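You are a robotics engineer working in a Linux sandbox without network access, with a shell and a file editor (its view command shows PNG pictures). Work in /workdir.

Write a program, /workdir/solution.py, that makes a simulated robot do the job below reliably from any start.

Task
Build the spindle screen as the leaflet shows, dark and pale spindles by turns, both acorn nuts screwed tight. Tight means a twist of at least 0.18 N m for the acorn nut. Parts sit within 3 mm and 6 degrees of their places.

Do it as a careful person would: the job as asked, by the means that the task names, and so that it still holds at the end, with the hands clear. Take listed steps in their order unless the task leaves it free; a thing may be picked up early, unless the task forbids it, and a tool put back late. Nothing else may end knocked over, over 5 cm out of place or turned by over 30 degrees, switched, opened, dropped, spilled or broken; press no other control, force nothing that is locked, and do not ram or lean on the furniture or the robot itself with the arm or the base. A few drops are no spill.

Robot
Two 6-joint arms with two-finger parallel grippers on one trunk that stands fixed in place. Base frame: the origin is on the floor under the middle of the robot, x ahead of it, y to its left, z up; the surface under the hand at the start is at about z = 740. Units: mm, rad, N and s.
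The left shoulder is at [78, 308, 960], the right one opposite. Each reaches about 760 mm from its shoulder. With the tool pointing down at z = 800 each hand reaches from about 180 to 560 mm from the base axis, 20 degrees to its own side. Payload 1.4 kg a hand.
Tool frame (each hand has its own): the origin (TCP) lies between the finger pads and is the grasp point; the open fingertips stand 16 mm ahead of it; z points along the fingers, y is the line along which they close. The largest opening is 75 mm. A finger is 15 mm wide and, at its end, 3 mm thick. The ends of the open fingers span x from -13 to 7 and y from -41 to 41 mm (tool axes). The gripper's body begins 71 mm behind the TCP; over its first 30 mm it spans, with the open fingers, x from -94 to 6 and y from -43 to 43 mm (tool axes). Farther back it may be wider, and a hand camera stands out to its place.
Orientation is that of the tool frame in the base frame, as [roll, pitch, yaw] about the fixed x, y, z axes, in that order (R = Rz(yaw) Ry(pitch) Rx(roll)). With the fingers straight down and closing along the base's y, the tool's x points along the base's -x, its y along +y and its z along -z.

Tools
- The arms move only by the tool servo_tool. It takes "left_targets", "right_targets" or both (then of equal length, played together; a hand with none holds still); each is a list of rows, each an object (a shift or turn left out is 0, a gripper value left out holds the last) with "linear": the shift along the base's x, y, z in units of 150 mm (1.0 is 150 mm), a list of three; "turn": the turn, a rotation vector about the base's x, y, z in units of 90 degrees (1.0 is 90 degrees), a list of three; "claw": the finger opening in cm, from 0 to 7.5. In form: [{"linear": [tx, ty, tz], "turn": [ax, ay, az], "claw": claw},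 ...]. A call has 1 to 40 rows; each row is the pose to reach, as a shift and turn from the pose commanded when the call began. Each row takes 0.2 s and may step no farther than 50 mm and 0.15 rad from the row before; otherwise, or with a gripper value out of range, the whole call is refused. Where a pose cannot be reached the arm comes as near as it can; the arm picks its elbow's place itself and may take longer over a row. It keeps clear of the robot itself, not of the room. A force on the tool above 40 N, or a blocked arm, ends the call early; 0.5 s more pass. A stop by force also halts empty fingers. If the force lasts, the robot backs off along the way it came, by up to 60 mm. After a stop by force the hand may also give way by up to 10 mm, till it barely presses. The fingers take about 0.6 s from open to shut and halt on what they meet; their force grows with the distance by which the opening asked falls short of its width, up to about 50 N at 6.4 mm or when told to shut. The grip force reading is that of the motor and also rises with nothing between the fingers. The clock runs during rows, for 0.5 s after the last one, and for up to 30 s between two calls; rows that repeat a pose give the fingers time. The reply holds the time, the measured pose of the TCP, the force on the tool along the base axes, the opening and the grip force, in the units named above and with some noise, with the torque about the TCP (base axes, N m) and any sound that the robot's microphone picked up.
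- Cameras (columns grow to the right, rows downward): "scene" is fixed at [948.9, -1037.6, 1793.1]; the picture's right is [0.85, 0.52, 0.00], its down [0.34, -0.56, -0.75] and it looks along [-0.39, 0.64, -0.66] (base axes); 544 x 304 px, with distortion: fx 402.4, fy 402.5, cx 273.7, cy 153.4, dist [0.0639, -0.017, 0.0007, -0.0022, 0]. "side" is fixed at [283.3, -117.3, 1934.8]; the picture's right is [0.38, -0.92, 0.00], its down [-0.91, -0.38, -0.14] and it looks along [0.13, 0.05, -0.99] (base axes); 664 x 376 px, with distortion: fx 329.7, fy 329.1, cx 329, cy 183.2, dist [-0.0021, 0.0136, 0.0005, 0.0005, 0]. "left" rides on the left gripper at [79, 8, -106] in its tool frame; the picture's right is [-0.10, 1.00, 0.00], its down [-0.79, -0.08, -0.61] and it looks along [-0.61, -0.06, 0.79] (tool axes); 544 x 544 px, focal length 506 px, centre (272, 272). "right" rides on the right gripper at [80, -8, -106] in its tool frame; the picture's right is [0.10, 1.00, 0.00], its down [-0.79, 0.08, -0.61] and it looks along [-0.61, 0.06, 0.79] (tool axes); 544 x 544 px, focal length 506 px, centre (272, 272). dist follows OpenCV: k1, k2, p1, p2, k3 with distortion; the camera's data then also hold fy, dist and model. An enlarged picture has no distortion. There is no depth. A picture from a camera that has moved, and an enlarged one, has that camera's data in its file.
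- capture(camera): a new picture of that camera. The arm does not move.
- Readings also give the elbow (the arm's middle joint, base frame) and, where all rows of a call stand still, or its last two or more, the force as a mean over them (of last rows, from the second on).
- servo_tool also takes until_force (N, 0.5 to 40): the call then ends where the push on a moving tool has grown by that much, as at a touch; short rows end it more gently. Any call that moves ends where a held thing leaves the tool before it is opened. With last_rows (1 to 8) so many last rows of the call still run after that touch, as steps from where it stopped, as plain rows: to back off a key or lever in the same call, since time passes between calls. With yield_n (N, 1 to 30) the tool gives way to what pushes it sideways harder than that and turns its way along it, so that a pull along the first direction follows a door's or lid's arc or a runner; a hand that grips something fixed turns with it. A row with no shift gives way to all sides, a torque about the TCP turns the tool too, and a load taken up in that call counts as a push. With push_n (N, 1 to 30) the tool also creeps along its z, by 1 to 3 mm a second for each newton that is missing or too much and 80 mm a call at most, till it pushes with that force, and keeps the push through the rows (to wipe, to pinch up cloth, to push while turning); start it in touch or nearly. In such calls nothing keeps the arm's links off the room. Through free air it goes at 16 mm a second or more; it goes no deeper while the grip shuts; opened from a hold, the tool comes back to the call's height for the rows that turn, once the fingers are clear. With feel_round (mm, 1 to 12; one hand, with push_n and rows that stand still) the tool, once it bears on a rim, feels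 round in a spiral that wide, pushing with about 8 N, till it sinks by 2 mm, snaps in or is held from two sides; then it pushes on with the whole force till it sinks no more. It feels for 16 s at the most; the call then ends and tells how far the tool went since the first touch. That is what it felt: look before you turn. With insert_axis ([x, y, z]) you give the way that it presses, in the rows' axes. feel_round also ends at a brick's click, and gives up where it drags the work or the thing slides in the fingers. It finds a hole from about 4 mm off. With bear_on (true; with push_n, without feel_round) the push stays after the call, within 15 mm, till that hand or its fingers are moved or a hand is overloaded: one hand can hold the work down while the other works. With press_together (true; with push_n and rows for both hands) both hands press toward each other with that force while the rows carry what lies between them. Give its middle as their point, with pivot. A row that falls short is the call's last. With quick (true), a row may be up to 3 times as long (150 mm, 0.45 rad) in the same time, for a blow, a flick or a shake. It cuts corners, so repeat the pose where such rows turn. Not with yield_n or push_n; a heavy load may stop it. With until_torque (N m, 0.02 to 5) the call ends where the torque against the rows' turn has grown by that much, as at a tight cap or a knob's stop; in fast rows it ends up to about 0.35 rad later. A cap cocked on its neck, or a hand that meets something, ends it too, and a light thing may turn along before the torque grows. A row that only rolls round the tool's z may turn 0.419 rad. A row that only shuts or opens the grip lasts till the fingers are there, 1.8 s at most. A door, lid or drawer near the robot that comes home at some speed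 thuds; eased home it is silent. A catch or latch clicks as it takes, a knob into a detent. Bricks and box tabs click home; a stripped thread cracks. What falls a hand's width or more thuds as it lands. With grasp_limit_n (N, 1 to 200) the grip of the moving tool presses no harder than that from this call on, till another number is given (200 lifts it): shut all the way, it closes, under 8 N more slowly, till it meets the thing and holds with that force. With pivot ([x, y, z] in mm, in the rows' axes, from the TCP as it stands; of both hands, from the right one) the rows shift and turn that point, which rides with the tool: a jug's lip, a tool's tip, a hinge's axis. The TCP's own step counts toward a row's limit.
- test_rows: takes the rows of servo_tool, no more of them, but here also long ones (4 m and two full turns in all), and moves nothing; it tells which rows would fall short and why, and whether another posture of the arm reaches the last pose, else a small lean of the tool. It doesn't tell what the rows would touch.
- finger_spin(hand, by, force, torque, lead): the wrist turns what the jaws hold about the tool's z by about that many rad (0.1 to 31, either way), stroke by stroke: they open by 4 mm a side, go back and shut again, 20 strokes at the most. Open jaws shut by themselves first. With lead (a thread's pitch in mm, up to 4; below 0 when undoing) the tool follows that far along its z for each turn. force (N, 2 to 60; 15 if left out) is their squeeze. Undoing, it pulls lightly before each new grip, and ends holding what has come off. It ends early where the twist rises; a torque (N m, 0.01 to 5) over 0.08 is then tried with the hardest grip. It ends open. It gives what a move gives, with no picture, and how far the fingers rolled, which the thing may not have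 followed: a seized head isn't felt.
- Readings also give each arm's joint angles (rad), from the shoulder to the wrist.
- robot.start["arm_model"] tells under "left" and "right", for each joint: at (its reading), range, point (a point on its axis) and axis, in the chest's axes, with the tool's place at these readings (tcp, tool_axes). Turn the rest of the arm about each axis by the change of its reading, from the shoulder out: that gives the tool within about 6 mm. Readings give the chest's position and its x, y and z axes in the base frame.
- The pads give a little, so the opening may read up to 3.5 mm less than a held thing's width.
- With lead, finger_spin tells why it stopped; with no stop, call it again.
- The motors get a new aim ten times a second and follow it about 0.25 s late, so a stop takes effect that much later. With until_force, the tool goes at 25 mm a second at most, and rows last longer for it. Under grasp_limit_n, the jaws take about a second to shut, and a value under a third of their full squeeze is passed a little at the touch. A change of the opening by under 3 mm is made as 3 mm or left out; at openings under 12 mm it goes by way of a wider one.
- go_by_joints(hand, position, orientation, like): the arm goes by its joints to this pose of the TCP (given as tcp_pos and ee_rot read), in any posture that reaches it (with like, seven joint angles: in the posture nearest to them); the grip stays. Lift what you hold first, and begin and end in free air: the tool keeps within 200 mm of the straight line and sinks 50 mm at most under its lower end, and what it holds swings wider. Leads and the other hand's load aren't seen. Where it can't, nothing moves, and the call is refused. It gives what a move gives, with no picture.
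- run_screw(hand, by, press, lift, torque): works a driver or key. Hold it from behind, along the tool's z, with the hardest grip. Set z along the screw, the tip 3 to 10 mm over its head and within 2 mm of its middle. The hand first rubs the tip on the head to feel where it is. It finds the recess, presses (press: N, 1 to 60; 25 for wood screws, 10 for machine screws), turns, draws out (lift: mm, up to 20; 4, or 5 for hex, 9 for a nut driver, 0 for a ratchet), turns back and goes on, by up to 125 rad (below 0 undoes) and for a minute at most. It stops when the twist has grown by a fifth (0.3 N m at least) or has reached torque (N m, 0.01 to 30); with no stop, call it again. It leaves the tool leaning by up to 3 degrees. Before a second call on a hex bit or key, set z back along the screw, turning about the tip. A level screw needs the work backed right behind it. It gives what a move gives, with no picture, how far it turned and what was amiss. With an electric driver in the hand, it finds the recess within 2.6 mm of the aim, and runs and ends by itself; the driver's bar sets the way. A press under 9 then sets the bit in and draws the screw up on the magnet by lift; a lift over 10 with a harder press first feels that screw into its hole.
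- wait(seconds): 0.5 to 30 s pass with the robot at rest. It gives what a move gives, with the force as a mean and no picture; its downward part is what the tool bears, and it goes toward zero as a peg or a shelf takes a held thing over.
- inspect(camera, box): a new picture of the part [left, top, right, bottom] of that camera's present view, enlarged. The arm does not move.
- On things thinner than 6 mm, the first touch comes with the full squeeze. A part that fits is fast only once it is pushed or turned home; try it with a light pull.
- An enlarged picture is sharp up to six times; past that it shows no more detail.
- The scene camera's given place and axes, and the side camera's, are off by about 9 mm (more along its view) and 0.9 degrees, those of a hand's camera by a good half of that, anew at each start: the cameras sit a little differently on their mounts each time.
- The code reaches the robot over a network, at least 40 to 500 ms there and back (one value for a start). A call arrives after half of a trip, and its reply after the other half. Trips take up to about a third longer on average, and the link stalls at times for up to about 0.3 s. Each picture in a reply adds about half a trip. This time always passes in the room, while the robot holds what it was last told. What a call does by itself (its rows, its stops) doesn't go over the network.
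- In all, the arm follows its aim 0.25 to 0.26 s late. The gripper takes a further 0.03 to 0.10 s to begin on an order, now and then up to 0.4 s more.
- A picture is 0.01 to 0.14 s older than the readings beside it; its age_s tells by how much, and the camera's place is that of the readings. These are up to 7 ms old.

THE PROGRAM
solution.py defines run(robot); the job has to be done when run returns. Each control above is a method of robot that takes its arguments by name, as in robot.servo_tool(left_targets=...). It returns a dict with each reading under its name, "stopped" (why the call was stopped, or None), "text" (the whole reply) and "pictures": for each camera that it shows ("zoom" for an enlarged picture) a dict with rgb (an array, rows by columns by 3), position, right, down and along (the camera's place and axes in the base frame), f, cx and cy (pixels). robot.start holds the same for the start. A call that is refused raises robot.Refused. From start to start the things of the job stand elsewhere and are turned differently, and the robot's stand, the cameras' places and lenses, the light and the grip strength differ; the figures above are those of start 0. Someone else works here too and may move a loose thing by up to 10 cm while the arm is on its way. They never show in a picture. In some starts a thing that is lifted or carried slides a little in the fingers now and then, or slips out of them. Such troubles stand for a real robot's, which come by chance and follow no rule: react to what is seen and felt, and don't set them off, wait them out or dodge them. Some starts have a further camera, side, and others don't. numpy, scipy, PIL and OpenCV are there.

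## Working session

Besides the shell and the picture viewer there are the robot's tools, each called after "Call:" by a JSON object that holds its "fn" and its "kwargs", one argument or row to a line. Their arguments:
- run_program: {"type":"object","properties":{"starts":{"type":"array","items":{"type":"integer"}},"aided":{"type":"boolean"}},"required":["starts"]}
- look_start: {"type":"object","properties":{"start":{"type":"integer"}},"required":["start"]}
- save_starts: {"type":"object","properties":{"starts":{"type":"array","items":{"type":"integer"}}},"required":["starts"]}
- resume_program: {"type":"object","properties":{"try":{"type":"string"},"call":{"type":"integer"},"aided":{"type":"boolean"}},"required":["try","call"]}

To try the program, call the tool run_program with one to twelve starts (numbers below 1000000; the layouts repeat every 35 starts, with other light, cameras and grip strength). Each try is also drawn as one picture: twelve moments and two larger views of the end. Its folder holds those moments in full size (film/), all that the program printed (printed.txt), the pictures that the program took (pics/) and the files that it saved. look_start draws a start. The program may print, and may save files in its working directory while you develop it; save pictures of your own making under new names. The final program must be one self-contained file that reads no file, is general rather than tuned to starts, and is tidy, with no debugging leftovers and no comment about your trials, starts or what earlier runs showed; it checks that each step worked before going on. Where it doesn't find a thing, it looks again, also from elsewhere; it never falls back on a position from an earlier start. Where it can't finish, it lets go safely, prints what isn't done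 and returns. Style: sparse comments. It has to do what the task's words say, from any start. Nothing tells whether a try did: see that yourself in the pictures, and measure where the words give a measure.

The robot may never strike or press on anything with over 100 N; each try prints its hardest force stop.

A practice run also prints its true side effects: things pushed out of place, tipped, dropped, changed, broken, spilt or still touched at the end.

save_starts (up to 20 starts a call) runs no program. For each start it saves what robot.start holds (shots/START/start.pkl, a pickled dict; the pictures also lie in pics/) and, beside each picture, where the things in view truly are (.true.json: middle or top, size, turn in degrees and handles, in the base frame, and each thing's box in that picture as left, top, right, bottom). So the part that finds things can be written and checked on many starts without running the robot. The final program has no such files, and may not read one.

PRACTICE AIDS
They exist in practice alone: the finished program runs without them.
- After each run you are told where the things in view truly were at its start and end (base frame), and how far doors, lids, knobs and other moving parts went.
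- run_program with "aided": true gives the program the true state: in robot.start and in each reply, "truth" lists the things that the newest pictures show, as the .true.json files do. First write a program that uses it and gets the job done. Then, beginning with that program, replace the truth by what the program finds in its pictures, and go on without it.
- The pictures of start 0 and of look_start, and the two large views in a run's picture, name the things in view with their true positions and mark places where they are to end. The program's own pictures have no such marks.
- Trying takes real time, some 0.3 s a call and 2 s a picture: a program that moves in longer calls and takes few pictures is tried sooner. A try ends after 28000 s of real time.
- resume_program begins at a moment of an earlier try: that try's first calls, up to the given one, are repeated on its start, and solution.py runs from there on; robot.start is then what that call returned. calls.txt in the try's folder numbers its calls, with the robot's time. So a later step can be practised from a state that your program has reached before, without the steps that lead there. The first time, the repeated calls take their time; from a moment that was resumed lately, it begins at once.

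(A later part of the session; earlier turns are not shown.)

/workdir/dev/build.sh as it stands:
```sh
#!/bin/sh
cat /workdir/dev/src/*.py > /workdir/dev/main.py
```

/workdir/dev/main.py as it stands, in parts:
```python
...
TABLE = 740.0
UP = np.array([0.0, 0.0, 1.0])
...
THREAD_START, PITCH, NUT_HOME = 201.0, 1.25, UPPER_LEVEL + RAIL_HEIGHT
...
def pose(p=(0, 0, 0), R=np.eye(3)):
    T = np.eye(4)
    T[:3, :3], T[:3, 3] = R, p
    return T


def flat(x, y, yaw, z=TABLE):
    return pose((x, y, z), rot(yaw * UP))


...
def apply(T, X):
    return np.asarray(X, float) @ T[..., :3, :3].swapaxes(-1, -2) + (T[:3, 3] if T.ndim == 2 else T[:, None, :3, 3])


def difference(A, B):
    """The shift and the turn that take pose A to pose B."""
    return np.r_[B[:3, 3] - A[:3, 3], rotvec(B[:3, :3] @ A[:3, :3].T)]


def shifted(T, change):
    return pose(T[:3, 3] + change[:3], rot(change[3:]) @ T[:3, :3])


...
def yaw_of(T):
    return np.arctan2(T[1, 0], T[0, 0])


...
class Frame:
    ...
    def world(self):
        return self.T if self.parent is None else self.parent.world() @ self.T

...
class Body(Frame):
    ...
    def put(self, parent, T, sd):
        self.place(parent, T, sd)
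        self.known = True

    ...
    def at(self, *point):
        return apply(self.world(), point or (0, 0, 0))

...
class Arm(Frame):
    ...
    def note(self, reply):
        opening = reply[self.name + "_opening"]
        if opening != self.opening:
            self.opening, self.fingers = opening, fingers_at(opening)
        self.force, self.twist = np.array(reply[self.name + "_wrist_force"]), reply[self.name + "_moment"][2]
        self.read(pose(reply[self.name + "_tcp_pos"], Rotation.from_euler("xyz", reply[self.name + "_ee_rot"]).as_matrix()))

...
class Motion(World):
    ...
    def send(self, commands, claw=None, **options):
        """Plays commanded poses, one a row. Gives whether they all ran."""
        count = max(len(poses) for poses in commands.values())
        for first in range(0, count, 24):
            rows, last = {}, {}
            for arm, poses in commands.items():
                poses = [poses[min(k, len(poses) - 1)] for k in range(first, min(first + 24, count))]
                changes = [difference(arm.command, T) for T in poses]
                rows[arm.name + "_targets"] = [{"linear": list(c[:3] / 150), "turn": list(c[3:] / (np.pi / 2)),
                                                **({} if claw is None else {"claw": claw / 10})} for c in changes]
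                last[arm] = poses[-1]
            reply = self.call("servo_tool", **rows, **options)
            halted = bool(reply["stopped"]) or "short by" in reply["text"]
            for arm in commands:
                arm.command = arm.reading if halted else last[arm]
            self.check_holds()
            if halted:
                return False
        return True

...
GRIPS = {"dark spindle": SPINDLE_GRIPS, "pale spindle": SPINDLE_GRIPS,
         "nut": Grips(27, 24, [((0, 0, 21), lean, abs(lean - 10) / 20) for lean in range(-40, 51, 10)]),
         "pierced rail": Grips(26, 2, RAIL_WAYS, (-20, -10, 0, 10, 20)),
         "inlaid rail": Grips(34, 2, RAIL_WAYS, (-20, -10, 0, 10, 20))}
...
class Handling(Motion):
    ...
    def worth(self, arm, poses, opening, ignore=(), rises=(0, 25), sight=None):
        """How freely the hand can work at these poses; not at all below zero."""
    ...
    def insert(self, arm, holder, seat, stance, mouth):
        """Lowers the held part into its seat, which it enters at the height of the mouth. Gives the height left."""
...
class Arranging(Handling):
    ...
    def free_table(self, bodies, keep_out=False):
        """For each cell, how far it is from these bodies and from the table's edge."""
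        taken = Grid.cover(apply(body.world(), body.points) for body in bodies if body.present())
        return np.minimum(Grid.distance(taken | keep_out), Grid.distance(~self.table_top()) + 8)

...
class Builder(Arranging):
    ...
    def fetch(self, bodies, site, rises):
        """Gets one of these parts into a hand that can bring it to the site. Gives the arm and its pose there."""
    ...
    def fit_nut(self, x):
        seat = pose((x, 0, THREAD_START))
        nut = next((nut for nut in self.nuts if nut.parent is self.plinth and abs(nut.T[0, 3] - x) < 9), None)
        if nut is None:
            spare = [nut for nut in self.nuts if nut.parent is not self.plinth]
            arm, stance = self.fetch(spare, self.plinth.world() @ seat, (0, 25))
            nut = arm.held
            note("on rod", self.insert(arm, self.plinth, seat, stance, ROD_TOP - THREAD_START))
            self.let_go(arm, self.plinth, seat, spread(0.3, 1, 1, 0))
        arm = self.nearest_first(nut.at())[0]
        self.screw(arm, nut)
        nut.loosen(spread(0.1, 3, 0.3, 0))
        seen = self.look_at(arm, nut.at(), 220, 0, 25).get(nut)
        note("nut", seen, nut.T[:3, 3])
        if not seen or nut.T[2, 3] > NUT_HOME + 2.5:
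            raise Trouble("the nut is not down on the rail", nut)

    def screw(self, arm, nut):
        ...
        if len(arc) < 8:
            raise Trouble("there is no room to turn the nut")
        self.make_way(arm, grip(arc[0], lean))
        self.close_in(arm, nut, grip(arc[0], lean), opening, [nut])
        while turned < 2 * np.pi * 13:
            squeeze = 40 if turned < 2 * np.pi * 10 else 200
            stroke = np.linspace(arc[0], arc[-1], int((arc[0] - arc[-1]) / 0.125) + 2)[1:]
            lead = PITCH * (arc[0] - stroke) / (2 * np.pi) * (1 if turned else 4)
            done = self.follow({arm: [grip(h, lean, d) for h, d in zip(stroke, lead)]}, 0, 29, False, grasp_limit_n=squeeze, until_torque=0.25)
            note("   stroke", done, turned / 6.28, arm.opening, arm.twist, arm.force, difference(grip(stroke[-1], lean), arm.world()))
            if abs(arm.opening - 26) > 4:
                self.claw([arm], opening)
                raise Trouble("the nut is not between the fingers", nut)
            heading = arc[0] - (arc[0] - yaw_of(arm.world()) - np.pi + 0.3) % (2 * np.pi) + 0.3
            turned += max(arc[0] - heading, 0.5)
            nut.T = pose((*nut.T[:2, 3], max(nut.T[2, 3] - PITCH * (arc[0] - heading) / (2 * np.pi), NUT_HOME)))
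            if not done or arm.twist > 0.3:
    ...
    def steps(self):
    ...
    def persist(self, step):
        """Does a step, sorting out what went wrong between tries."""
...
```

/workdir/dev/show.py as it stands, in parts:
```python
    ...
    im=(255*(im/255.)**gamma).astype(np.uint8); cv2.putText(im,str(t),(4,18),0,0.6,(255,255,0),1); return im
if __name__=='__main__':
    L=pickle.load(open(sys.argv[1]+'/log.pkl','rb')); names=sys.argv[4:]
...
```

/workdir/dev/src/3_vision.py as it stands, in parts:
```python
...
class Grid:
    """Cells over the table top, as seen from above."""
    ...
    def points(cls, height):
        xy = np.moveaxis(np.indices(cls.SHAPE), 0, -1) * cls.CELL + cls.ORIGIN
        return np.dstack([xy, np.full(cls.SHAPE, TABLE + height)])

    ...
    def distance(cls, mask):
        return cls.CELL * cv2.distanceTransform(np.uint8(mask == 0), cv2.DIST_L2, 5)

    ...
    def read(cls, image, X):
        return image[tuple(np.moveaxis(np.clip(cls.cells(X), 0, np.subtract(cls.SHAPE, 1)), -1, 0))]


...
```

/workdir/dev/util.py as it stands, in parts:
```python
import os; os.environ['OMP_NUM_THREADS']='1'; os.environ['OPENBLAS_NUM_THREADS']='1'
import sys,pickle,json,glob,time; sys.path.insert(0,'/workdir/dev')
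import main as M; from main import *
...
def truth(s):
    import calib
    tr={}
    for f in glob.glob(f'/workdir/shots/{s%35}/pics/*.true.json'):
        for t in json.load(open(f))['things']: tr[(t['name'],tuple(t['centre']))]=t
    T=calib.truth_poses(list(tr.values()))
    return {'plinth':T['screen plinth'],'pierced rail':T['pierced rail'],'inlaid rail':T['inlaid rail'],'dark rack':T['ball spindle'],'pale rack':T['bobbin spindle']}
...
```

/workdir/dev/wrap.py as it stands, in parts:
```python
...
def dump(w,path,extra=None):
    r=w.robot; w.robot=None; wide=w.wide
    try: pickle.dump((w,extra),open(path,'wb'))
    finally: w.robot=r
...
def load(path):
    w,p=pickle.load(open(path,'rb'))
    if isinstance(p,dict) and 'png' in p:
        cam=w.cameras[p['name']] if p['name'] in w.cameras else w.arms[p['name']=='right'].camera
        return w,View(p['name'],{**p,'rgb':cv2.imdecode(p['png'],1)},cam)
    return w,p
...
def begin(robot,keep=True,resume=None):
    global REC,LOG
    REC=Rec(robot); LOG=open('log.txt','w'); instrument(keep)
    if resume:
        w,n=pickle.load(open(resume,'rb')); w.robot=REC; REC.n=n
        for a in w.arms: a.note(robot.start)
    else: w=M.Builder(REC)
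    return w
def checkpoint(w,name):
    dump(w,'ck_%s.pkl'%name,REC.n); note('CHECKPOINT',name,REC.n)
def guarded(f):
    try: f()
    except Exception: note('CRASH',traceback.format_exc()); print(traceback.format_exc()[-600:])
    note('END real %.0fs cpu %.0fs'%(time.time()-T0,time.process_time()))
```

```bash
cd /workdir; python - <<'E'
import re
p='dev/src/3_vision.py'; s=open(p).read()
s=s.replace("return cls.CELL * cv2.distanceTransform(np.uint8(mask == 0), cv2.DIST_L2, 5)","return cls.CELL * np.minimum(cv2.distanceTransform(np.uint8(mask == 0), cv2.DIST_L2, 5), 999)")
open(p,'w').write(s)
E
sh dev/build.sh
cat > dev/mock.py <<'E'
"""kinematic mock: perfect vision, no forces; checks the planning on all layouts"""
import sys,traceback; sys.path.insert(0,'/workdir/dev')
from util import *
LAY={**pickle.load(open('/tmp/lay0_old.pkl','rb')),**pickle.load(open('/tmp/lay1_old.pkl','rb'))}
VERB=[False]
class Fake:
    class Refused(Exception): pass
    def __init__(s,st):
        s.start=st; s.t=0; s.n=0; s.pics=0; s.T={a:pose(st[a+'_tcp_pos'],Rotation.from_euler('xyz',st[a+'_ee_rot']).as_matrix()) for a in('left','right')}; s.o={'left':75,'right':75}; s.tw=0; s.turn=0
    def servo_tool(s,**k):
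        s.n+=1; s.t+=0.8; s.tw=0; rows=0
        for a in s.w.arms:
            R=k.get(a.name+'_targets')
            if not R: continue
            assert len(R)<=40; rows=len(R); prev=np.zeros(6); T0=s.T[a.name]; P=T0
            for r in R:
                c=np.r_[np.array(r['linear'])*150,np.array(r['turn'])*np.pi/2]; T=shifted(T0,c); d=difference(P,T); P=T; m=3 if k.get('quick') else 1
                if norm(d[:3])>50*m or norm(d[3:])>0.15*m: raise s.Refused('row %s'%d)
                if 'claw' in r:
                    o=r['claw']*10
                    if o==0 and s.o[a.name]>0:
                        o=0; p=a.world()[:3,3]
                        if s.o[a.name]==32: o=9
                        else:
                            b=min([b for b in s.w.bodies if b.name in GRIPS],key=lambda b:min(x.distance(apply(inv(b.world()),p[None]))[0] for x in b.solids))
                            if min(x.distance(apply(inv(b.world()),p[None]))[0] for x in b.solids)<6: o=GRIPS[b.name].width-1
                    s.o[a.name]=o
            s.T[a.name]=P
            if 'until_torque' in k:
                s.turn+=1
            if s.turn>=3: s.tw=0.5
            if 'claw' in R[-1] and R[-1]['claw']>0 and s.turn>=3: s.turn=0
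        s.t+=0.2*rows
        out={'stopped':None,'text':''}
        for a,T in s.T.items(): out.update({a+'_tcp_pos':T[:3,3],a+'_ee_rot':Rotation.from_matrix(T[:3,:3]).as_euler('xyz'),a+'_opening':s.o[a],a+'_wrist_force':[0,0,0],a+'_moment':[0,0,s.tw]})
        return out
class Mock(Builder):
    def snap(s,arm): s.robot.pics+=1; s.robot.t+=0.4; return None
    def zoom(s,*a): return None
    def calibrate_camera(s,*a): return True
    def study(s,v):
        for n in s.nuts:
            if n.parent is s.plinth and s.robot.tw: n.T=pose((*n.T[:2,3],NUT_HOME))
        return {b:True for b in s.bodies if b.known}
    explore=study
    def screw(s,arm,nut): super().screw(arm,nut); nut.T=pose((*nut.T[:2,3],NUT_HOME))
    def draw_out(s,rail):
        c=s.confirm
        def f(b): o=rail.world()[:3,1]*np.sign(rail.world()[0,1]); rail.T=pose((245-rail.at()[0])*o)@rail.T; return c(b)
        s.confirm=f
        try: super().draw_out(rail)
        finally: del s.confirm
def make(s,seed=0):
    st=pickle.load(open('/workdir/shots/%d/start.pkl'%s,'rb')); r=Fake(st); w=Mock(r); r.w=w; TP=truth(s); L=LAY[s]
    for b in w.loose[:5]: b.put(None,flat(*TP[b.name][:2,3],yaw_of(TP[b.name])),np.zeros(6)+1e-3)
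    nuts=[n for n in L['nuts']]
    w.bare=np.zeros(Grid.SHAPE,bool); X=Grid.points(0); w.bare=(X[...,0]>L['edge'])&(abs(X[...,1])<600)&(X[...,0]<L['edge']+620)
    rg=np.random.default_rng(seed)
    for k,n in enumerate(w.nuts):
        if k<len(nuts): n.put(None,flat(*nuts[k],0),np.zeros(6)+1e-3)
        else:
            free=w.free_table(w.loose)
            while True:
                p=np.array([rg.uniform(L['edge']+40,440),-np.sign(nuts[0][1])*rg.uniform(150,400),TABLE])
                if Grid.read(free,p)>45: break
            n.put(None,flat(*p[:2],0),np.zeros(6)+1e-3)
    return w
def fmt(v):
    if isinstance(v,(float,np.floating)): return '%.1f'%v
    if isinstance(v,np.ndarray): return str(v.round(0))
    if isinstance(v,Body): return v.name
    return str(v)
def go(s,verbose=False,until=None):
    w=make(s); t=time.process_time(); ev=[]; cur=['']
    def note(*a):
        if verbose: print('[%d %.0f %.0f]'%(w.robot.n,w.robot.t,time.process_time()-t),*map(fmt,a))
        if a[0] in('TROUBLE','MOVE','STOW','DRAW','SCREW','MISSED') or a[0]=='plan' and a[2]<2: ev.append(cur[0][:18]+': '+' '.join(map(fmt,a)))
    M.note=note
    try:
        for name,step in w.steps():
            cur[0]=name
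            if name==until: return w
            if verbose: print('==',name)
            w.persist(step)
        res='ok'
    except Trouble as e: res='FAIL %s: %s'%(name,e)
    except Exception: res='CRASH '+traceback.format_exc()
    print('start',s,res,'calls',w.robot.n,'pics',w.robot.pics,'t %.0f cpu %.0f'%(w.robot.t,time.process_time()-t)); print('\n'.join('     '+e for e in ev),flush=True)
    return w
if __name__=='__main__':
    v='-v' in sys.argv
    for s in sys.argv[1:]:
        if s!='-v': go(int(s),v)
E
timeout 560 python dev/mock.py 0 -v 2>&1 | grep -v "^\[.*\]    " | cut -c1-170 | tail -150
```

```text
[547 1453 56] seen True 29.6 [-0.  0.  0.  0.  0.  0.]
[548 1455 56] seen True 28.3 [-0.  0.  0.  0.  0.  0.]
[549 1456 56] settled 0.1 [ 0. -0.  0. -0. -0. -0.]
[552 1466 56] seen True 28.9 [-0.  0.  0.  0.  0.  0.]
[553 1468 56] seen True 27.7 [-0.  0.  0.  0.  0.  0.]
[554 1469 56] settled 0.1 [ 0.  0.  0.  0. -0.  0.]
[555 1471 56] rods [0, 0] [array([0, 0, 0]), array([0, 0, 0])]
[559 1479 57] MOVE [ 563. -117.] -86.0 [410. -60.] -90.0 2
[562 1490 58] seen True 30.2 [-0.  0.  0.  0.  0.  0.]
[563 1492 58] seen True 28.9 [-0.  0.  0.  0.  0.  0.]
[564 1493 58] settled 0.1 [ 0. -0.  0. -0. -0. -0.]
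[567 1503 58] seen True 28.4 [-0.  0.  0.  0.  0.  0.]
[568 1505 58] seen True 27.2 [-0.  0.  0.  0.  0.  0.]
[569 1507 58] settled 0.1 [ 0.  0.  0.  0. -0.  0.]
[570 1508 58] rods [0, 0] [array([0, 0, 0]), array([0, 0, 0])]
[574 1516 59] MOVE [ 563. -117.] -86.0 [410. -60.] -90.0 2
[577 1527 59] seen True 29.7 [-0.  0.  0.  0.  0.  0.]
[578 1529 59] seen True 28.5 [-0.  0.  0.  0.  0.  0.]
[579 1530 59] settled 0.1 [ 0. -0.  0. -0. -0.  0.]
[582 1540 59] seen True 28.9 [-0.  0.  0.  0.  0.  0.]
[583 1542 59] seen True 27.7 [-0.  0.  0.  0.  0.  0.]
[584 1544 59] settled 0.1 [ 0.  0.  0.  0. -0.  0.]
[585 1545 59] rods [0, 0] [array([0, 0, 0]), array([0, 0, 0])]
[589 1554 61] MOVE [ 563. -117.] -86.0 [410. -60.] -90.0 2
[592 1565 61] seen True 30.1 [-0.  0.  0.  0.  0.  0.]
[593 1567 61] seen True 28.9 [-0.  0.  0.  0.  0.  0.]
[594 1568 61] settled 0.1 [ 0. -0.  0. -0. -0. -0.]
[597 1578 61] seen True 29.2 [-0.  0.  0.  0.  0.  0.]
[598 1580 61] seen True 28.0 [-0.  0.  0.  0.  0.  0.]
[599 1581 61] settled 0.1 [ 0.  0.  0.  0. -0. -0.]
[600 1583 61] rods [0, 0] [array([0, 0, 0]), array([0, 0, 0])]
[604 1591 62] MOVE [ 563. -117.] -86.0 [410. -60.] -90.0 2
[605 1597 63] seen True 26.3 [0. 0. 0. 0. 0. 0.]
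[606 1599 63] seen True 25.6 [0. 0. 0. 0. 0. 0.]
[607 1601 63] settled 0.1 [ 0. -0.  0. -0. -0.  0.]
[609 1606 63] seen True 28.3 [0. 0. 0. 0. 0. 0.]
[610 1608 63] seen True 27.2 [0. 0. 0. 0. 0. 0.]
[611 1610 63] settled 0.1 [ 0. -0.  0. -0. -0. -0.]
[612 1611 63] rods [0, 0] [array([0, 0, 0]), array([0, 0, 0])]
[616 1620 64] MOVE [ 563. -117.] -86.0 [410. -60.] -90.0 2
[619 1634 64] seen True 28.9 [0. 0. 0. 0. 0. 0.]
[620 1636 64] seen True 27.7 [0. 0. 0. 0. 0. 0.]
[621 1638 64] settled 0.1 [ 0. -0.  0. -0. -0. -0.]
[624 1647 64] seen True 26.8 [0. 0. 0. 0. 0. 0.]
[625 1649 64] seen True 25.8 [0. 0. 0. 0. 0. 0.]
[626 1650 64] settled 0.1 [ 0. -0.  0. -0. -0. -0.]
[627 1651 64] rods [0, 0] [array([0, 0, 0]), array([0, 0, 0])]
[633 1670 65] TROUBLE Trouble("the plinth can't be brought within reach")
[637 1689 66] MOVE [ 563. -117.] -86.0 [410. -60.] -90.0 2
[639 1700 66] seen True 29.4 [0. 0. 0. 0. 0. 0.]
[640 1702 66] seen True 28.2 [0. 0. 0. 0. 0. 0.]
[641 1703 66] settled 0.1 [ 0. -0.  0. -0. -0. -0.]
[644 1712 66] seen True 27.7 [0. 0. 0. 0. 0. 0.]
[645 1714 66] seen True 26.5 [0. 0. 0. 0. 0. 0.]
[646 1716 66] settled 0.1 [ 0.  0.  0.  0. -0. -0.]
[647 1717 66] rods [0, 0] [array([0, 0, 0]), array([0, 0, 0])]
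[651 1726 68] MOVE [ 563. -117.] -86.0 [410. -60.] -90.0 2
[654 1739 68] seen True 29.6 [0. 0. 0. 0. 0. 0.]
[655 1741 68] seen True 28.4 [0. 0. 0. 0. 0. 0.]
[656 1743 68] settled 0.1 [ 0. -0.  0. -0. -0.  0.]
[659 1752 68] seen True 27.6 [0. 0. 0. 0. 0. 0.]
[660 1754 68] seen True 26.6 [0. 0. 0. 0. 0. 0.]
[661 1755 68] settled 0.1 [ 0. -0.  0. -0. -0. -0.]
[662 1756 68] rods [0, 0] [array([0, 0, 0]), array([0, 0, 0])]
[666 1766 69] MOVE [ 563. -117.] -86.0 [410. -60.] -90.0 2
[669 1776 70] seen True 29.5 [0. 0. 0. 0. 0. 0.]
[670 1778 70] seen True 28.3 [0. 0. 0. 0. 0. 0.]
[671 1780 70] settled 0.1 [ 0. -0.  0. -0. -0. -0.]
[674 1789 70] seen True 28.1 [0. 0. 0. 0. 0. 0.]
[675 1791 70] seen True 26.9 [0. 0. 0. 0. 0. 0.]
[676 1793 70] settled 0.1 [ 0.  0.  0.  0. -0. -0.]
[677 1794 70] rods [0, 0] [array([0, 0, 0]), array([0, 0, 0])]
[681 1803 71] MOVE [ 563. -117.] -86.0 [410. -60.] -90.0 2
[684 1813 71] seen True 30.5 [-0.  0.  0.  0.  0.  0.]
[685 1815 71] seen True 29.3 [-0.  0.  0.  0.  0.  0.]
[686 1817 71] settled 0.1 [ 0. -0.  0. -0. -0. -0.]
[689 1827 71] seen True 29.2 [-0.  0.  0.  0.  0.  0.]
[690 1829 71] seen True 28.0 [-0.  0.  0.  0.  0.  0.]
[691 1830 71] settled 0.1 [ 0.  0.  0.  0. -0. -0.]
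[692 1831 71] rods [0, 0] [array([0, 0, 0]), array([0, 0, 0])]
[696 1840 73] MOVE [ 563. -117.] -86.0 [410. -60.] -90.0 2
[699 1852 73] seen True 29.0 [-0.  0.  0.  0.  0.  0.]
[700 1854 73] seen True 27.9 [-0.  0.  0.  0.  0.  0.]
[701 1855 73] settled 0.1 [ 0. -0.  0. -0. -0.  0.]
[704 1866 73] seen True 28.3 [-0.  0.  0.  0.  0.  0.]
[705 1868 73] seen True 27.2 [-0.  0.  0.  0.  0.  0.]
[706 1869 73] settled 0.1 [ 0.  0.  0.  0. -0.  0.]
[707 1870 73] rods [0, 0] [array([0, 0, 0]), array([0, 0, 0])]
[711 1879 74] MOVE [ 563. -117.] -86.0 [410. -60.] -90.0 2
[714 1889 74] seen True 29.2 [0. 0. 0. 0. 0. 0.]
[715 1891 75] seen True 28.0 [0. 0. 0. 0. 0. 0.]
[716 1893 75] settled 0.1 [ 0. -0.  0. -0. -0.  0.]
[719 1902 75] seen True 27.4 [0. 0. 0. 0. 0. 0.]
[720 1904 75] seen True 26.4 [0. 0. 0. 0. 0. 0.]
[721 1905 75] settled 0.1 [ 0. -0.  0. -0. -0. -0.]
[722 1906 75] rods [0, 0] [array([0, 0, 0]), array([0, 0, 0])]
[726 1917 75] TROUBLE Trouble("the plinth can't be brought within reach")
start 0 FAIL bringing the plinth within reach: the plinth can't be brought within reach calls 726 pics 233 t 1917 cpu 75
     bringing the plint: MOVE [ 563. -117.] -86.0 [410. -60.] -90.0 2
     bringing the plint: STOW nut [384. 200.] 0.0 36.0
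     bringing the plint: STOW inlaid rail [296. -40.] -90.0 38.0
     bringing the plint: STOW pierced rail [448. 380.] -90.0 39.0
     bringing the plint: MOVE [ 563. -117.] -86.0 [410. -60.] -90.0 2
     bringing the plint: MOVE [ 563. -117.] -86.0 [410. -60.] -90.0 2
     bringing the plint: MOVE [ 563. -117.] -86.0 [410. -60.] -90.0 2
     bringing the plint: MOVE [ 563. -117.] -86.0 [410. -60.] -90.0 2
     bringing the plint: MOVE [ 563. -117.] -86.0 [410. -60.] -90.0 2
     bringing the plint: TROUBLE Trouble("the plinth can't be brought within reach")
     bringing the plint: MOVE [ 563. -117.] -86.0 [410. -60.] -90.0 2
     bringing the plint: MOVE [ 563. -117.] -86.0 [410. -60.] -90.0 2
     bringing the plint: MOVE [ 563. -117.] -86.0 [410. -60.] -90.0 2
     bringing the plint: MOVE [ 563. -117.] -86.0 [410. -60.] -90.0 2
     bringing the plint: MOVE [ 563. -117.] -86.0 [410. -60.] -90.0 2
     bringing the plint: MOVE [ 563. -117.] -86.0 [410. -60.] -90.0 2
     bringing the plint: TROUBLE Trouble("the plinth can't be brought within reach")
     bringing the plint: MOVE [ 563. -117.] -86.0 [410. -60.] -90.0 2
     bringing the plint: MOVE [ 563. -117.] -86.0 [410. -60.] -90.0 2
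     bringing the plint: MOVE [ 563. -117.] -86.0 [410. -60.] -90.0 2
     bringing the plint: MOVE [ 563. -117.] -86.0 [410. -60.] -90.0 2
     bringing the plint: MOVE [ 563. -117.] -86.0 [410. -60.] -90.0 2
     bringing the plint: MOVE [ 563. -117.] -86.0 [410. -60.] -90.0 2
     bringing the plint: TROUBLE Trouble("the plinth can't be brought within reach")
     bringing the plint: MOVE [ 563. -117.] -86.0 [410. -60.] -90.0 2
     bringing the plint: MOVE [ 563. -117.] -86.0 [410. -60.] -90.0 2
     bringing the plint: MOVE [ 563. -117.] -86.0 [410. -60.] -90.0 2
     bringing the plint: MOVE [ 563. -117.] -86.0 [410. -60.] -90.0 2
     bringing the plint: MOVE [ 563. -117.] -86.0 [410. -60.] -90.0 2
     bringing the plint: MOVE [ 563. -117.] -86.0 [410. -60.] -90.0 2
     bringing the plint: TROUBLE Trouble("the plinth can't be brought within reach")
     bringing the plint: MOVE [ 563. -117.] -86.0 [410. -60.] -90.0 2
     bringing the plint: MOVE [ 563. -117.] -86.0 [410. -60.] -90.0 2
     bringing the plint: MOVE [ 563. -117.] -86.0 [410. -60.] -90.0 2
     bringing the plint: MOVE [ 563. -117.] -86.0 [410. -60.] -90.0 2
     bringing the plint: MOVE [ 563. -117.] -86.0 [410. -60.] -90.0 2
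     bringing the plint: MOVE [ 563. -117.] -86.0 [410. -60.] -90.0 2
     bringing the plint: TROUBLE Trouble("the plinth can't be brought within reach")
     bringing the plint: MOVE [ 563. -117.] -86.0 [410. -60.] -90.0 2
     bringing the plint: MOVE [ 563. -117.] -86.0 [410. -60.] -90.0 2
     bringing the plint: MOVE [ 563. -117.] -86.0 [410. -60.] -90.0 2
     bringing the plint: MOVE [ 563. -117.] -86.0 [410. -60.] -90.0 2
     bringing the plint: MOVE [ 563. -117.] -86.0 [410. -60.] -90.0 2
     bringing the plint: MOVE [ 563. -117.] -86.0 [410. -60.] -90.0 2
     bringing the plint: TROUBLE Trouble("the plinth can't be brought within reach")
     bringing the plint: MOVE [ 563. -117.] -86.0 [410. -60.] -90.0 2
     bringing the plint: MOVE [ 563. -117.] -86.0 [410. -60.] -90.0 2
     bringing the plint: MOVE [ 563. -117.] -86.0 [410. -60.] -90.0 2
     bringing the plint: MOVE [ 563. -117.] -86.0 [410. -60.] -90.0 2
     bringing the plint: MOVE [ 563. -117.] -86.0 [410. -60.] -90.0 2
     bringing the plint: MOVE [ 563. -117.] -86.0 [410. -60.] -90.0 2
     bringing the plint: TROUBLE Trouble("the plinth can't be brought within reach")
```

```bash
cd /workdir; python - <<'E'
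p='dev/mock.py'; s=open(p).read()
s=s.replace("""                    if o==0 and s.o[a.name]>0:
                        o=0; p=a.world()[:3,3]
                        if s.o[a.name]==32: o=9""","""                    if o==0 and s.shut.get(a.name): o=s.o[a.name]
                    elif o==0:
                        o=0; p=a.world()[:3,3]
                        if abs(s.o[a.name]-32)<0.1: o=9""").replace("                    s.o[a.name]=o\n","                    s.o[a.name]=o; s.shut[a.name]=r['claw']==0\n").replace("s.tw=0; s.turn=0\n    def","s.tw=0; s.turn=0; s.shut={}\n    def")
s=s.replace("print('\\n'.join('     '+e for e in ev),flush=True)","print('\\n'.join('     '+e[:150] for e in ev[:14]),flush=True)")
open(p,'w').write(s)
E
(timeout 560 python dev/mock.py 0 15 > /tmp/o0.txt 2>&1 &  timeout 560 python dev/mock.py 11 16 > /tmp/o1.txt 2>&1; wait); cat /tmp/o0.txt /tmp/o1.txt | cut -c1-170 | tail -70
```

```text
start 0 ok calls 566 pics 154 t 1269 cpu 22
     bringing the plint: MOVE [ 563. -117.] -86.0 [410. -60.] -90.0 2
     bringing the plint: STOW nut [384. 200.] 0.0 36.0
     bringing the plint: STOW inlaid rail [296. -40.] -90.0 38.0
     bringing the plint: STOW pierced rail [448. 380.] -90.0 39.0
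     spindle 7 of the l: TROUBLE Trouble('the fingers missed the dark spindle')
     the first nut: SCREW 10.0 34
     the second nut: SCREW 10.0 34
start 15 ok calls 629 pics 167 t 1404 cpu 28
     bringing the plint: MOVE [605.  77.] 178.0 [437. -79.] -151.1 1
     bringing the plint: STOW nut [ 272. -280.] 0.0 39.0
     bringing the plint: STOW pierced rail [352. 320.] -90.0 36.0
     bringing the plint: STOW inlaid rail [264. 200.] -90.0 37.8
     bringing the plint: MOVE [437. -79.] -151.1 [370. -75.] -90.0 2
     bringing the plint: STOW nut [ 272. -320.] 0.0 37.8
     bringing the plint: STOW pierced rail [352. 360.] 90.0 39.0
     spindle 7 of the l: TROUBLE Trouble('the fingers missed the dark spindle')
     the first nut: SCREW 10.0 34
     the second nut: SCREW 10.0 34
start 11 ok calls 538 pics 147 t 1201 cpu 21
     bringing the plint: MOVE [509. -23.] -92.0 [430. -15.] -90.0 2
     bringing the plint: STOW nut [320. 100.] 0.0 39.0
     spindle 1 of the l: TROUBLE Trouble('the fingers missed the dark spindle')
     the inlaid rail: plan inlaid rail -99 None
     the inlaid rail: DRAW left 17 8.6
     the first nut: SCREW 10.0 34
     the second nut: SCREW 10.0 34
start 16 ok calls 550 pics 149 t 1241 cpu 24
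     bringing the plint: MOVE [543.   7.] -172.0 [ 360. -105.] -100.0 2
     bringing the plint: STOW nut [ 472. -180.] 0.0 37.2
     bringing the plint: STOW inlaid rail [256. -40.] -102.0 21.0
     spindle 1 of the l: TROUBLE Trouble('the fingers missed the dark spindle')
     the first nut: SCREW 10.0 34
     the second nut: SCREW 10.0 34
```

```bash
cd /workdir; sed -i 's/if abs(s.o\[a.name\]-32)<0.1: o=9/if min(x.distance(apply(inv(s.w.plinth.world()),p[None]))[0] for x in s.w.plinth.solids[2:])<3 and p[2]<TABLE+180: o=9/' dev/mock.py; (timeout 570 python dev/mock.py 1 2 3 4 5 6 7 8 9 10 12 13 14 17 18 > /tmp/o0.txt 2>&1 &  timeout 570 python dev/mock.py 19 20 21 22 23 24 25 26 27 28 29 30 31 32 33 34 > /tmp/o1.txt 2>&1; wait); cat /tmp/o0.txt /tmp/o1.txt | grep -v "SCREW 10.0 34" | sed 's/bringing the plint: //' | cut -c1-150
```

```text
start 1 ok calls 574 pics 153 t 1304 cpu 22
     MOVE [601. -79.] 93.0 [522. -72.] 115.5 1
     STOW pierced rail [400. 340.] -90.0 42.0
     MOVE [522. -72.] 115.5 [390.  60.] 95.0 2
     STOW inlaid rail [296. -60.] -84.0 24.0
     STOW pierced rail [320. 400.] 66.0 35.0
start 2 ok calls 513 pics 140 t 1158 cpu 18
     MOVE [566.  10.] -96.0 [450.  15.] -90.0 2
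     STOW pierced rail [280.   0.] -90.0 29.0
start 3 FAIL the second nut: there is no place for the nut calls 481 pics 130 t 1074 cpu 26
     MOVE [488.  99.] -95.0 [430.  45.] -90.0 2
     STOW pierced rail [328. -40.] -90.0 29.4
     the second nut: plan nut -99 None
     the second nut: plan nut -99 None
     the second nut: plan nut -99 None
     the second nut: plan nut -99 None
     the second nut: plan nut -99 None
     the second nut: plan nut -99 None
     the second nut: plan nut -99 None
     the second nut: plan nut -99 None
     the second nut: plan nut -99 None
     the second nut: plan nut -99 None
     the second nut: plan nut -99 None
start 4 ok calls 508 pics 135 t 1178 cpu 20
     MOVE [444.  98.] -91.0 [450.  45.] -90.0 2
start 5 ok calls 519 pics 140 t 1156 cpu 17
     MOVE [583.  -4.] -97.0 [450.   0.] -90.0 2
     STOW pierced rail [280.   0.] -90.0 23.0
start 6 ok calls 488 pics 130 t 1111 cpu 20
start 7 ok calls 522 pics 140 t 1193 cpu 21
     MOVE [534.  81.] -101.0 [400.  75.] -90.0 2
     STOW pierced rail [ 312. -380.] -90.0 36.0
start 8 ok calls 539 pics 145 t 1198 cpu 20
     MOVE [600. -35.] 77.0 [410. -60.] 90.0 2
     STOW inlaid rail [296. -20.] -90.0 35.0
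     STOW pierced rail [368. 380.] 84.0 34.8
start 9 ok calls 503 pics 135 t 1135 cpu 19
     MOVE [505.   3.] -99.0 [440.   0.] -85.0 2
start 10 ok calls 537 pics 145 t 1205 cpu 23
     MOVE [550. -94.] -84.0 [360. -90.] -90.0 2
     STOW inlaid rail [248. -40.] -90.0 35.0
     STOW pierced rail [264. 380.] -90.0 39.0
Traceback (most recent call last):
  File "/workdir/dev/mock.py", line 94, in <module>
    if s!='-v': go(int(s),v)
                ~~^^^^^^^^^^
  File "/workdir/dev/mock.py", line 75, in go
    w=make(s); t=time.process_time(); ev=[]; cur=['']
  File "/workdir/dev/mock.py", line 65, in make
    p=np.array([rg.uniform(L['edge']+40,440),-np.sign(nuts[0][1])*rg.uniform(150,400),TABLE])
                                                      ~~~~^^^
IndexError: list index out of range
start 19 ok calls 501 pics 135 t 1134 cpu 17
     MOVE [471.   9.] 99.0 [430. -15.] 90.0 2
start 20 ok calls 517 pics 140 t 1163 cpu 19
     MOVE [550. -55.] -94.0 [410. -75.] -95.0 2
     STOW pierced rail [240.  60.] -90.0 35.0
start 21 ok calls 517 pics 140 t 1168 cpu 19
     MOVE [546. -17.] -97.0 [430. -15.] -90.0 2
     STOW pierced rail [ 304. -360.] -90.0 39.0
start 22 ok calls 538 pics 145 t 1203 cpu 19
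     MOVE [ 588. -119.] -105.0 [430. -45.] -90.0 2
     STOW inlaid rail [320. -60.] 90.0 36.0
     STOW pierced rail [440. 380.] -72.0 36.6
start 23 ok calls 532 pics 145 t 1184 cpu 20
     MOVE [587.  57.] -76.0 [430.  45.] -90.0 2
     STOW inlaid rail [320. 100.] 90.0 36.0
     STOW pierced rail [272.  80.] -90.0 18.0
start 24 ok calls 550 pics 148 t 1245 cpu 26
     MOVE [537. 196.] -91.0 [490. 163.] -103.9 1
     MOVE [490. 163.] -103.9 [380.  75.] -105.0 2
     STOW inlaid rail [240.  20.] -102.0 37.2
     STOW pierced rail [ 312. -360.] -90.0 36.6
start 25 ok calls 541 pics 145 t 1216 cpu 21
     MOVE [497. -68.] -83.0 [400. -60.] -90.0 2
     STOW inlaid rail [288. -40.] -90.0 36.0
     STOW pierced rail [312. 380.] -90.0 36.6
start 26 ok calls 504 pics 133 t 1152 cpu 20
     the inlaid rail: plan inlaid rail -99 None
     the inlaid rail: DRAW right 11 8.9
start 27 ok calls 520 pics 140 t 1183 cpu 23
     MOVE [581. 129.] 89.0 [420.  45.] 80.0 2
     STOW pierced rail [256. 160.] -96.0 37.2
start 28 ok calls 534 pics 145 t 1180 cpu 21
     MOVE [ 509. -104.] -94.0 [390. -75.] -90.0 2
     STOW inlaid rail [272. -20.] -90.0 42.0
     STOW pierced rail [368. 380.] -108.0 36.6
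start 29 ok calls 530 pics 145 t 1182 cpu 21
     MOVE [594. -29.] -80.0 [430. -30.] -90.0 2
     STOW inlaid rail [320. -80.] 90.0 36.0
     STOW pierced rail [288. 380.] -90.0 30.0
start 30 ok calls 552 pics 145 t 1275 cpu 22
     MOVE [558. -91.] 98.0 [380. -90.] 85.0 2
     STOW inlaid rail [ 248. -240.] -90.0 35.0
     STOW pierced rail [288. 320.] -90.0 42.5
start 31 FAIL the second nut: there is no place for the nut calls 502 pics 135 t 1124 cpu 25
     MOVE [567.  64.] -82.0 [390.  60.] -90.0 2
     STOW inlaid rail [272.   0.] -90.0 42.0
     STOW pierced rail [ 320. -380.] -96.0 39.5
     the second nut: plan nut -99 None
     the second nut: plan nut -99 None
     the second nut: plan nut -99 None
     the second nut: plan nut -99 None
     the second nut: plan nut -99 None
     the second nut: plan nut -99 None
     the second nut: plan nut -99 None
     the second nut: plan nut -99 None
     the second nut: plan nut -99 None
     the second nut: plan nut -99 None
start 32 ok calls 528 pics 140 t 1207 cpu 25
     MOVE [462. -84.] -94.0 [370. -90.] -90.0 2
     STOW pierced rail [344. 340.] -90.0 36.0
start 33 ok calls 569 pics 153 t 1274 cpu 24
     MOVE [627.  -6.] -90.0 [490.   5.] -53.3 1
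     STOW inlaid rail [280.  40.] -90.0 23.0
     STOW pierced rail [ 360. -240.] -96.0 36.0
     MOVE [490.   5.] -53.3 [380.  60.] -90.0 2
     STOW pierced rail [ 344. -380.] -96.0 34.8
start 34 ok calls 529 pics 145 t 1165 cpu 20
     MOVE [585. -79.] -84.0 [390. -75.] -90.0 2
     STOW inlaid rail [280.   0.] -90.0 26.0
     STOW pierced rail [ 272. -400.] -90.0 20.0
```

```bash
cd /workdir; python - <<'E'
import pickle
a={**pickle.load(open('/tmp/lay0_old.pkl','rb')),**pickle.load(open('/tmp/lay1_old.pkl','rb'))}
b={**pickle.load(open('/tmp/lay0.pkl','rb')),**pickle.load(open('/tmp/lay1.pkl','rb'))}
b[10]['nuts']=b[10]['nuts'][:1]
for s in a:
    if len(a[s]['nuts'])>len(b[s]['nuts']): b[s]['nuts']=a[s]['nuts']
    b[s].pop('bare')
    print(s,[n.round().tolist() for n in b[s]['nuts']],end='; ')
pickle.dump(b,open('/workdir/dev/lay.pkl','wb'))
E
sed -i "s#^LAY=.*#LAY=pickle.load(open('/workdir/dev/lay.pkl','rb'))#" dev/mock.py
cat > /tmp/d1.py <<'E'
import sys; sys.path.insert(0,'/workdir/dev')
from mock import *
for s in (3,31):
    w=go(s,until='the second nut')
    n=[n for n in w.nuts if n.parent is None][0]; print(n.at(),[ (b.name,b.at().round(),np.degrees(yaw_of(b.T)).round()) for b in w.loose if b.parent is None])
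    g=GRIPS['nut']
    for arm in w.arms:
        src=n.world()@g.turns@g.poses[:,None]
        print(arm.name,w.worth(arm,src,g.opening,[n]).max(1).round(1))
        for x in(-ROD_X,ROD_X):
            print('   site',w.plinth.at(x,0,0),w.worth(arm,w.plinth.world()@pose((x,0,THREAD_START))@g.turns@g.poses[:,None],g.opening,[n]).max(1).round(1))
E
python /tmp/d1.py
```

```text
0 [[386.0, 142.0], [316.0, -341.0]]; 2 [[410.0, 360.0], [345.0, -277.0]]; 4 [[224.0, -144.0]]; 6 [[200.0, -174.0], [319.0, 214.0]]; 8 [[411.0, 186.0], [343.0, -339.0]]; 10 [[328.0, 229.0], [366.0, -395.0]]; 12 [[377.0, 196.0], [294.0, -313.0]]; 14 [[334.0, 229.0], [249.0, -365.0]]; 16 [[310.0, -176.0], [251.0, 233.0]]; 18 [[424.0, 213.0], [384.0, -314.0]]; 20 [[291.0, 281.0], [248.0, -185.0]]; 22 [[313.0, 196.0], [327.0, -395.0]]; 24 [[249.0, -216.0], [250.0, 289.0]]; 26 [[249.0, -181.0], [321.0, -238.0]]; 28 [[382.0, 219.0], [353.0, -460.0]]; 30 [[351.0, -330.0], [262.0, 71.0]]; 32 [[281.0, 136.0], [257.0, -418.0]]; 34 [[335.0, 211.0], [318.0, -338.0]]; 1 [[269.0, 172.0], [275.0, -246.0]]; 3 [[261.0, -108.0], [298.0, 460.0]]; 5 [[305.0, -235.0], [331.0, 332.0]]; 7 [[435.0, 419.0], [281.0, -128.0]]; 9 [[219.0, -236.0], [234.0, 265.0]]; 11 [[366.0, -335.0], [365.0, 102.0]]; 13 [[360.0, -318.0], [336.0, 291.0]]; 15 [[441.0, 386.0], [237.0, -216.0]]; 17 [[185.0, -163.0]]; 19 [[207.0, 308.0], [272.0, -177.0]]; 21 [[249.0, 351.0], [360.0, -336.0]]; 23 [[340.0, 383.0]]; 25 [[373.0, 242.0], [280.0, -292.0]]; 27 [[277.0, -153.0], [252.0, 401.0]]; 29 [[430.0, -413.0], [324.0, 157.0]]; 31 [[345.0, -219.0], [337.0, 328.0]]; 33 [[366.0, 325.0], [300.0, -197.0]]; [298.41 459.93 740.  ] [('plinth', array([410.,  60., 740.]), np.float64(-90.0)), ('dark rack', array([475., 472., 740.]), np.float64(-73.0)), ('pale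 rack', array([ 461., -293.,  740.]), np.float64(-51.0)), ('nut', array([298., 460., 740.]), np.float64(0.0))]
left [ 9.7  9.9 10.  10.  10.   9.3  8.6  8.9  9.9  9.7]
   site [409.88 227.99 740.  ] [ 9.1  9.   9.   9.   8.8 10.  10.  10.  10.  10. ]
   site [ 409.89 -108.01  740.  ] [  2.7   2.6  -5.2 -10.9 -16.1 -20.6 -11.5   2.1  10.   10. ]
right [-30.1 -34.4 -40.4 -48.8 -58.3 -69.4 -74.5 -61.2 -48.1 -36.1]
   site [409.88 227.99 740.  ] [ -9.3 -14.4 -18.4 -24.6 -33.  -42.1 -39.7 -26.  -11.9   2.1]
   site [ 409.89 -108.01  740.  ] [ 9.   9.   8.9  8.8  5.1 10.  10.  10.  10.  10. ]
[ 344.87 -219.28  740.  ] [('plinth', array([390.,  60., 740.]), np.float64(-90.0)), ('dark rack', array([470., 396., 740.]), np.float64(-103.0)), ('pale rack', array([ 513., -277.,  740.]), np.float64(-87.0)), ('nut', array([ 345., -219.,  740.]), np.float64(0.0))]
left [  2.6   0.   -2.   -6.7 -12.1 -17.6  -7.8   6.3  10.   10. ]
   site [389.89 227.98 740.  ] [ 9.1  9.   9.1  9.   9.1 10.  10.  10.  10.  10. ]
   site [ 389.89 -108.02  740.  ] [  4.3   1.    0.2 -11.8 -16.5 -18.   -7.8   5.7   9.9   9.9]
right [ 9.4  9.5 10.  10.  10.   9.3  8.6  9.  10.   9.8]
   site [389.89 227.98 740.  ] [-10.9 -10.7 -16.4 -24.8 -30.5 -40.1 -36.5 -22.7  -8.6   5.4]
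   site [ 389.89 -108.02  740.  ] [ 9.   9.   8.9  8.9  6.7 10.  10.  10.  10.  10. ]
```

```bash
cd /workdir; python - <<'E'
p='dev/src/6_job.py'; s=open(p).read()
s=s.replace("""            spare = [nut for nut in self.nuts if nut.parent is not self.plinth]
            arm, stance = self.fetch(spare, self.plinth.world() @ seat, (0, 25))
""","""            spare = [nut for nut in self.nuts if nut.parent is not self.plinth]
            side = self.plinth.at(x, 0, 0) - self.plinth.at()
            spare.sort(key=lambda nut: (not isinstance(nut.parent, Arm), -nut.at() @ side))
            arm, stance = self.fetch(spare[:1 + self.failures], self.plinth.world() @ seat, (0, 25))
""")
open(p,'w').write(s)
E
sh dev/build.sh; (timeout 570 python dev/mock.py 3 12 13 14 > /tmp/o0.txt 2>&1 &  timeout 570 python dev/mock.py 31 17 18 > /tmp/o1.txt 2>&1; wait); cat /tmp/o0.txt /tmp/o1.txt | grep -v "SCREW 10.0 34" | sed 's/bringing the plint: //' | cut -c1-150
cat > dev/full.py <<'E'
import sys; sys.path.insert(0,'/workdir/dev')
from wrap import *
import main as M
def run(robot,resume=None,skip=0):
    w=begin(robot,resume=resume)
    def job():
        for k,(name,step) in enumerate(w.steps()):
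            if k<skip: continue
            note('=====',k,name)
            try: w.persist(step)
            except Trouble as e: note('GAVE UP',name,e); print('GAVE UP',name,e); return
            checkpoint(w,'%02d'%(k+1))
        print('DONE')
    guarded(job)
E
cp dev/full.py solution.py; free -m
```

```text
start 3 ok calls 520 pics 140 t 1186 cpu 21
     MOVE [488.  99.] -95.0 [410.  60.] -90.0 2
     STOW pierced rail [320. -20.] -90.0 18.0
start 12 ok calls 501 pics 135 t 1151 cpu 21
     MOVE [470. -32.] -86.0 [440. -45.] -90.0 2
start 13 ok calls 512 pics 140 t 1132 cpu 18
     MOVE [539. -57.] -96.0 [430. -45.] -90.0 2
     STOW pierced rail [336.  60.] -90.0 18.0
start 14 ok calls 510 pics 140 t 1130 cpu 19
     MOVE [508. -48.] -97.0 [410. -45.] -85.0 2
     STOW pierced rail [272. 320.] -90.0 36.0
start 31 ok calls 538 pics 145 t 1197 cpu 21
     MOVE [567.  64.] -82.0 [390.  60.] -90.0 2
     STOW inlaid rail [288.   0.] -90.0 24.0
     STOW pierced rail [ 408. -380.] -90.0 39.0
start 17 ok calls 494 pics 135 t 1114 cpu 22
     MOVE [447. 110.] 96.0 [390.  75.] 90.0 2
start 18 ok calls 513 pics 140 t 1145 cpu 18
     MOVE [587. -20.] -84.0 [430. -30.] -85.0 2
     STOW pierced rail [ 288. -380.] 90.0 30.6
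               total        used        free      shared  buff/cache   available
Mem:            3984         334        3356          13         521        3650
Swap:              0           0           0
```

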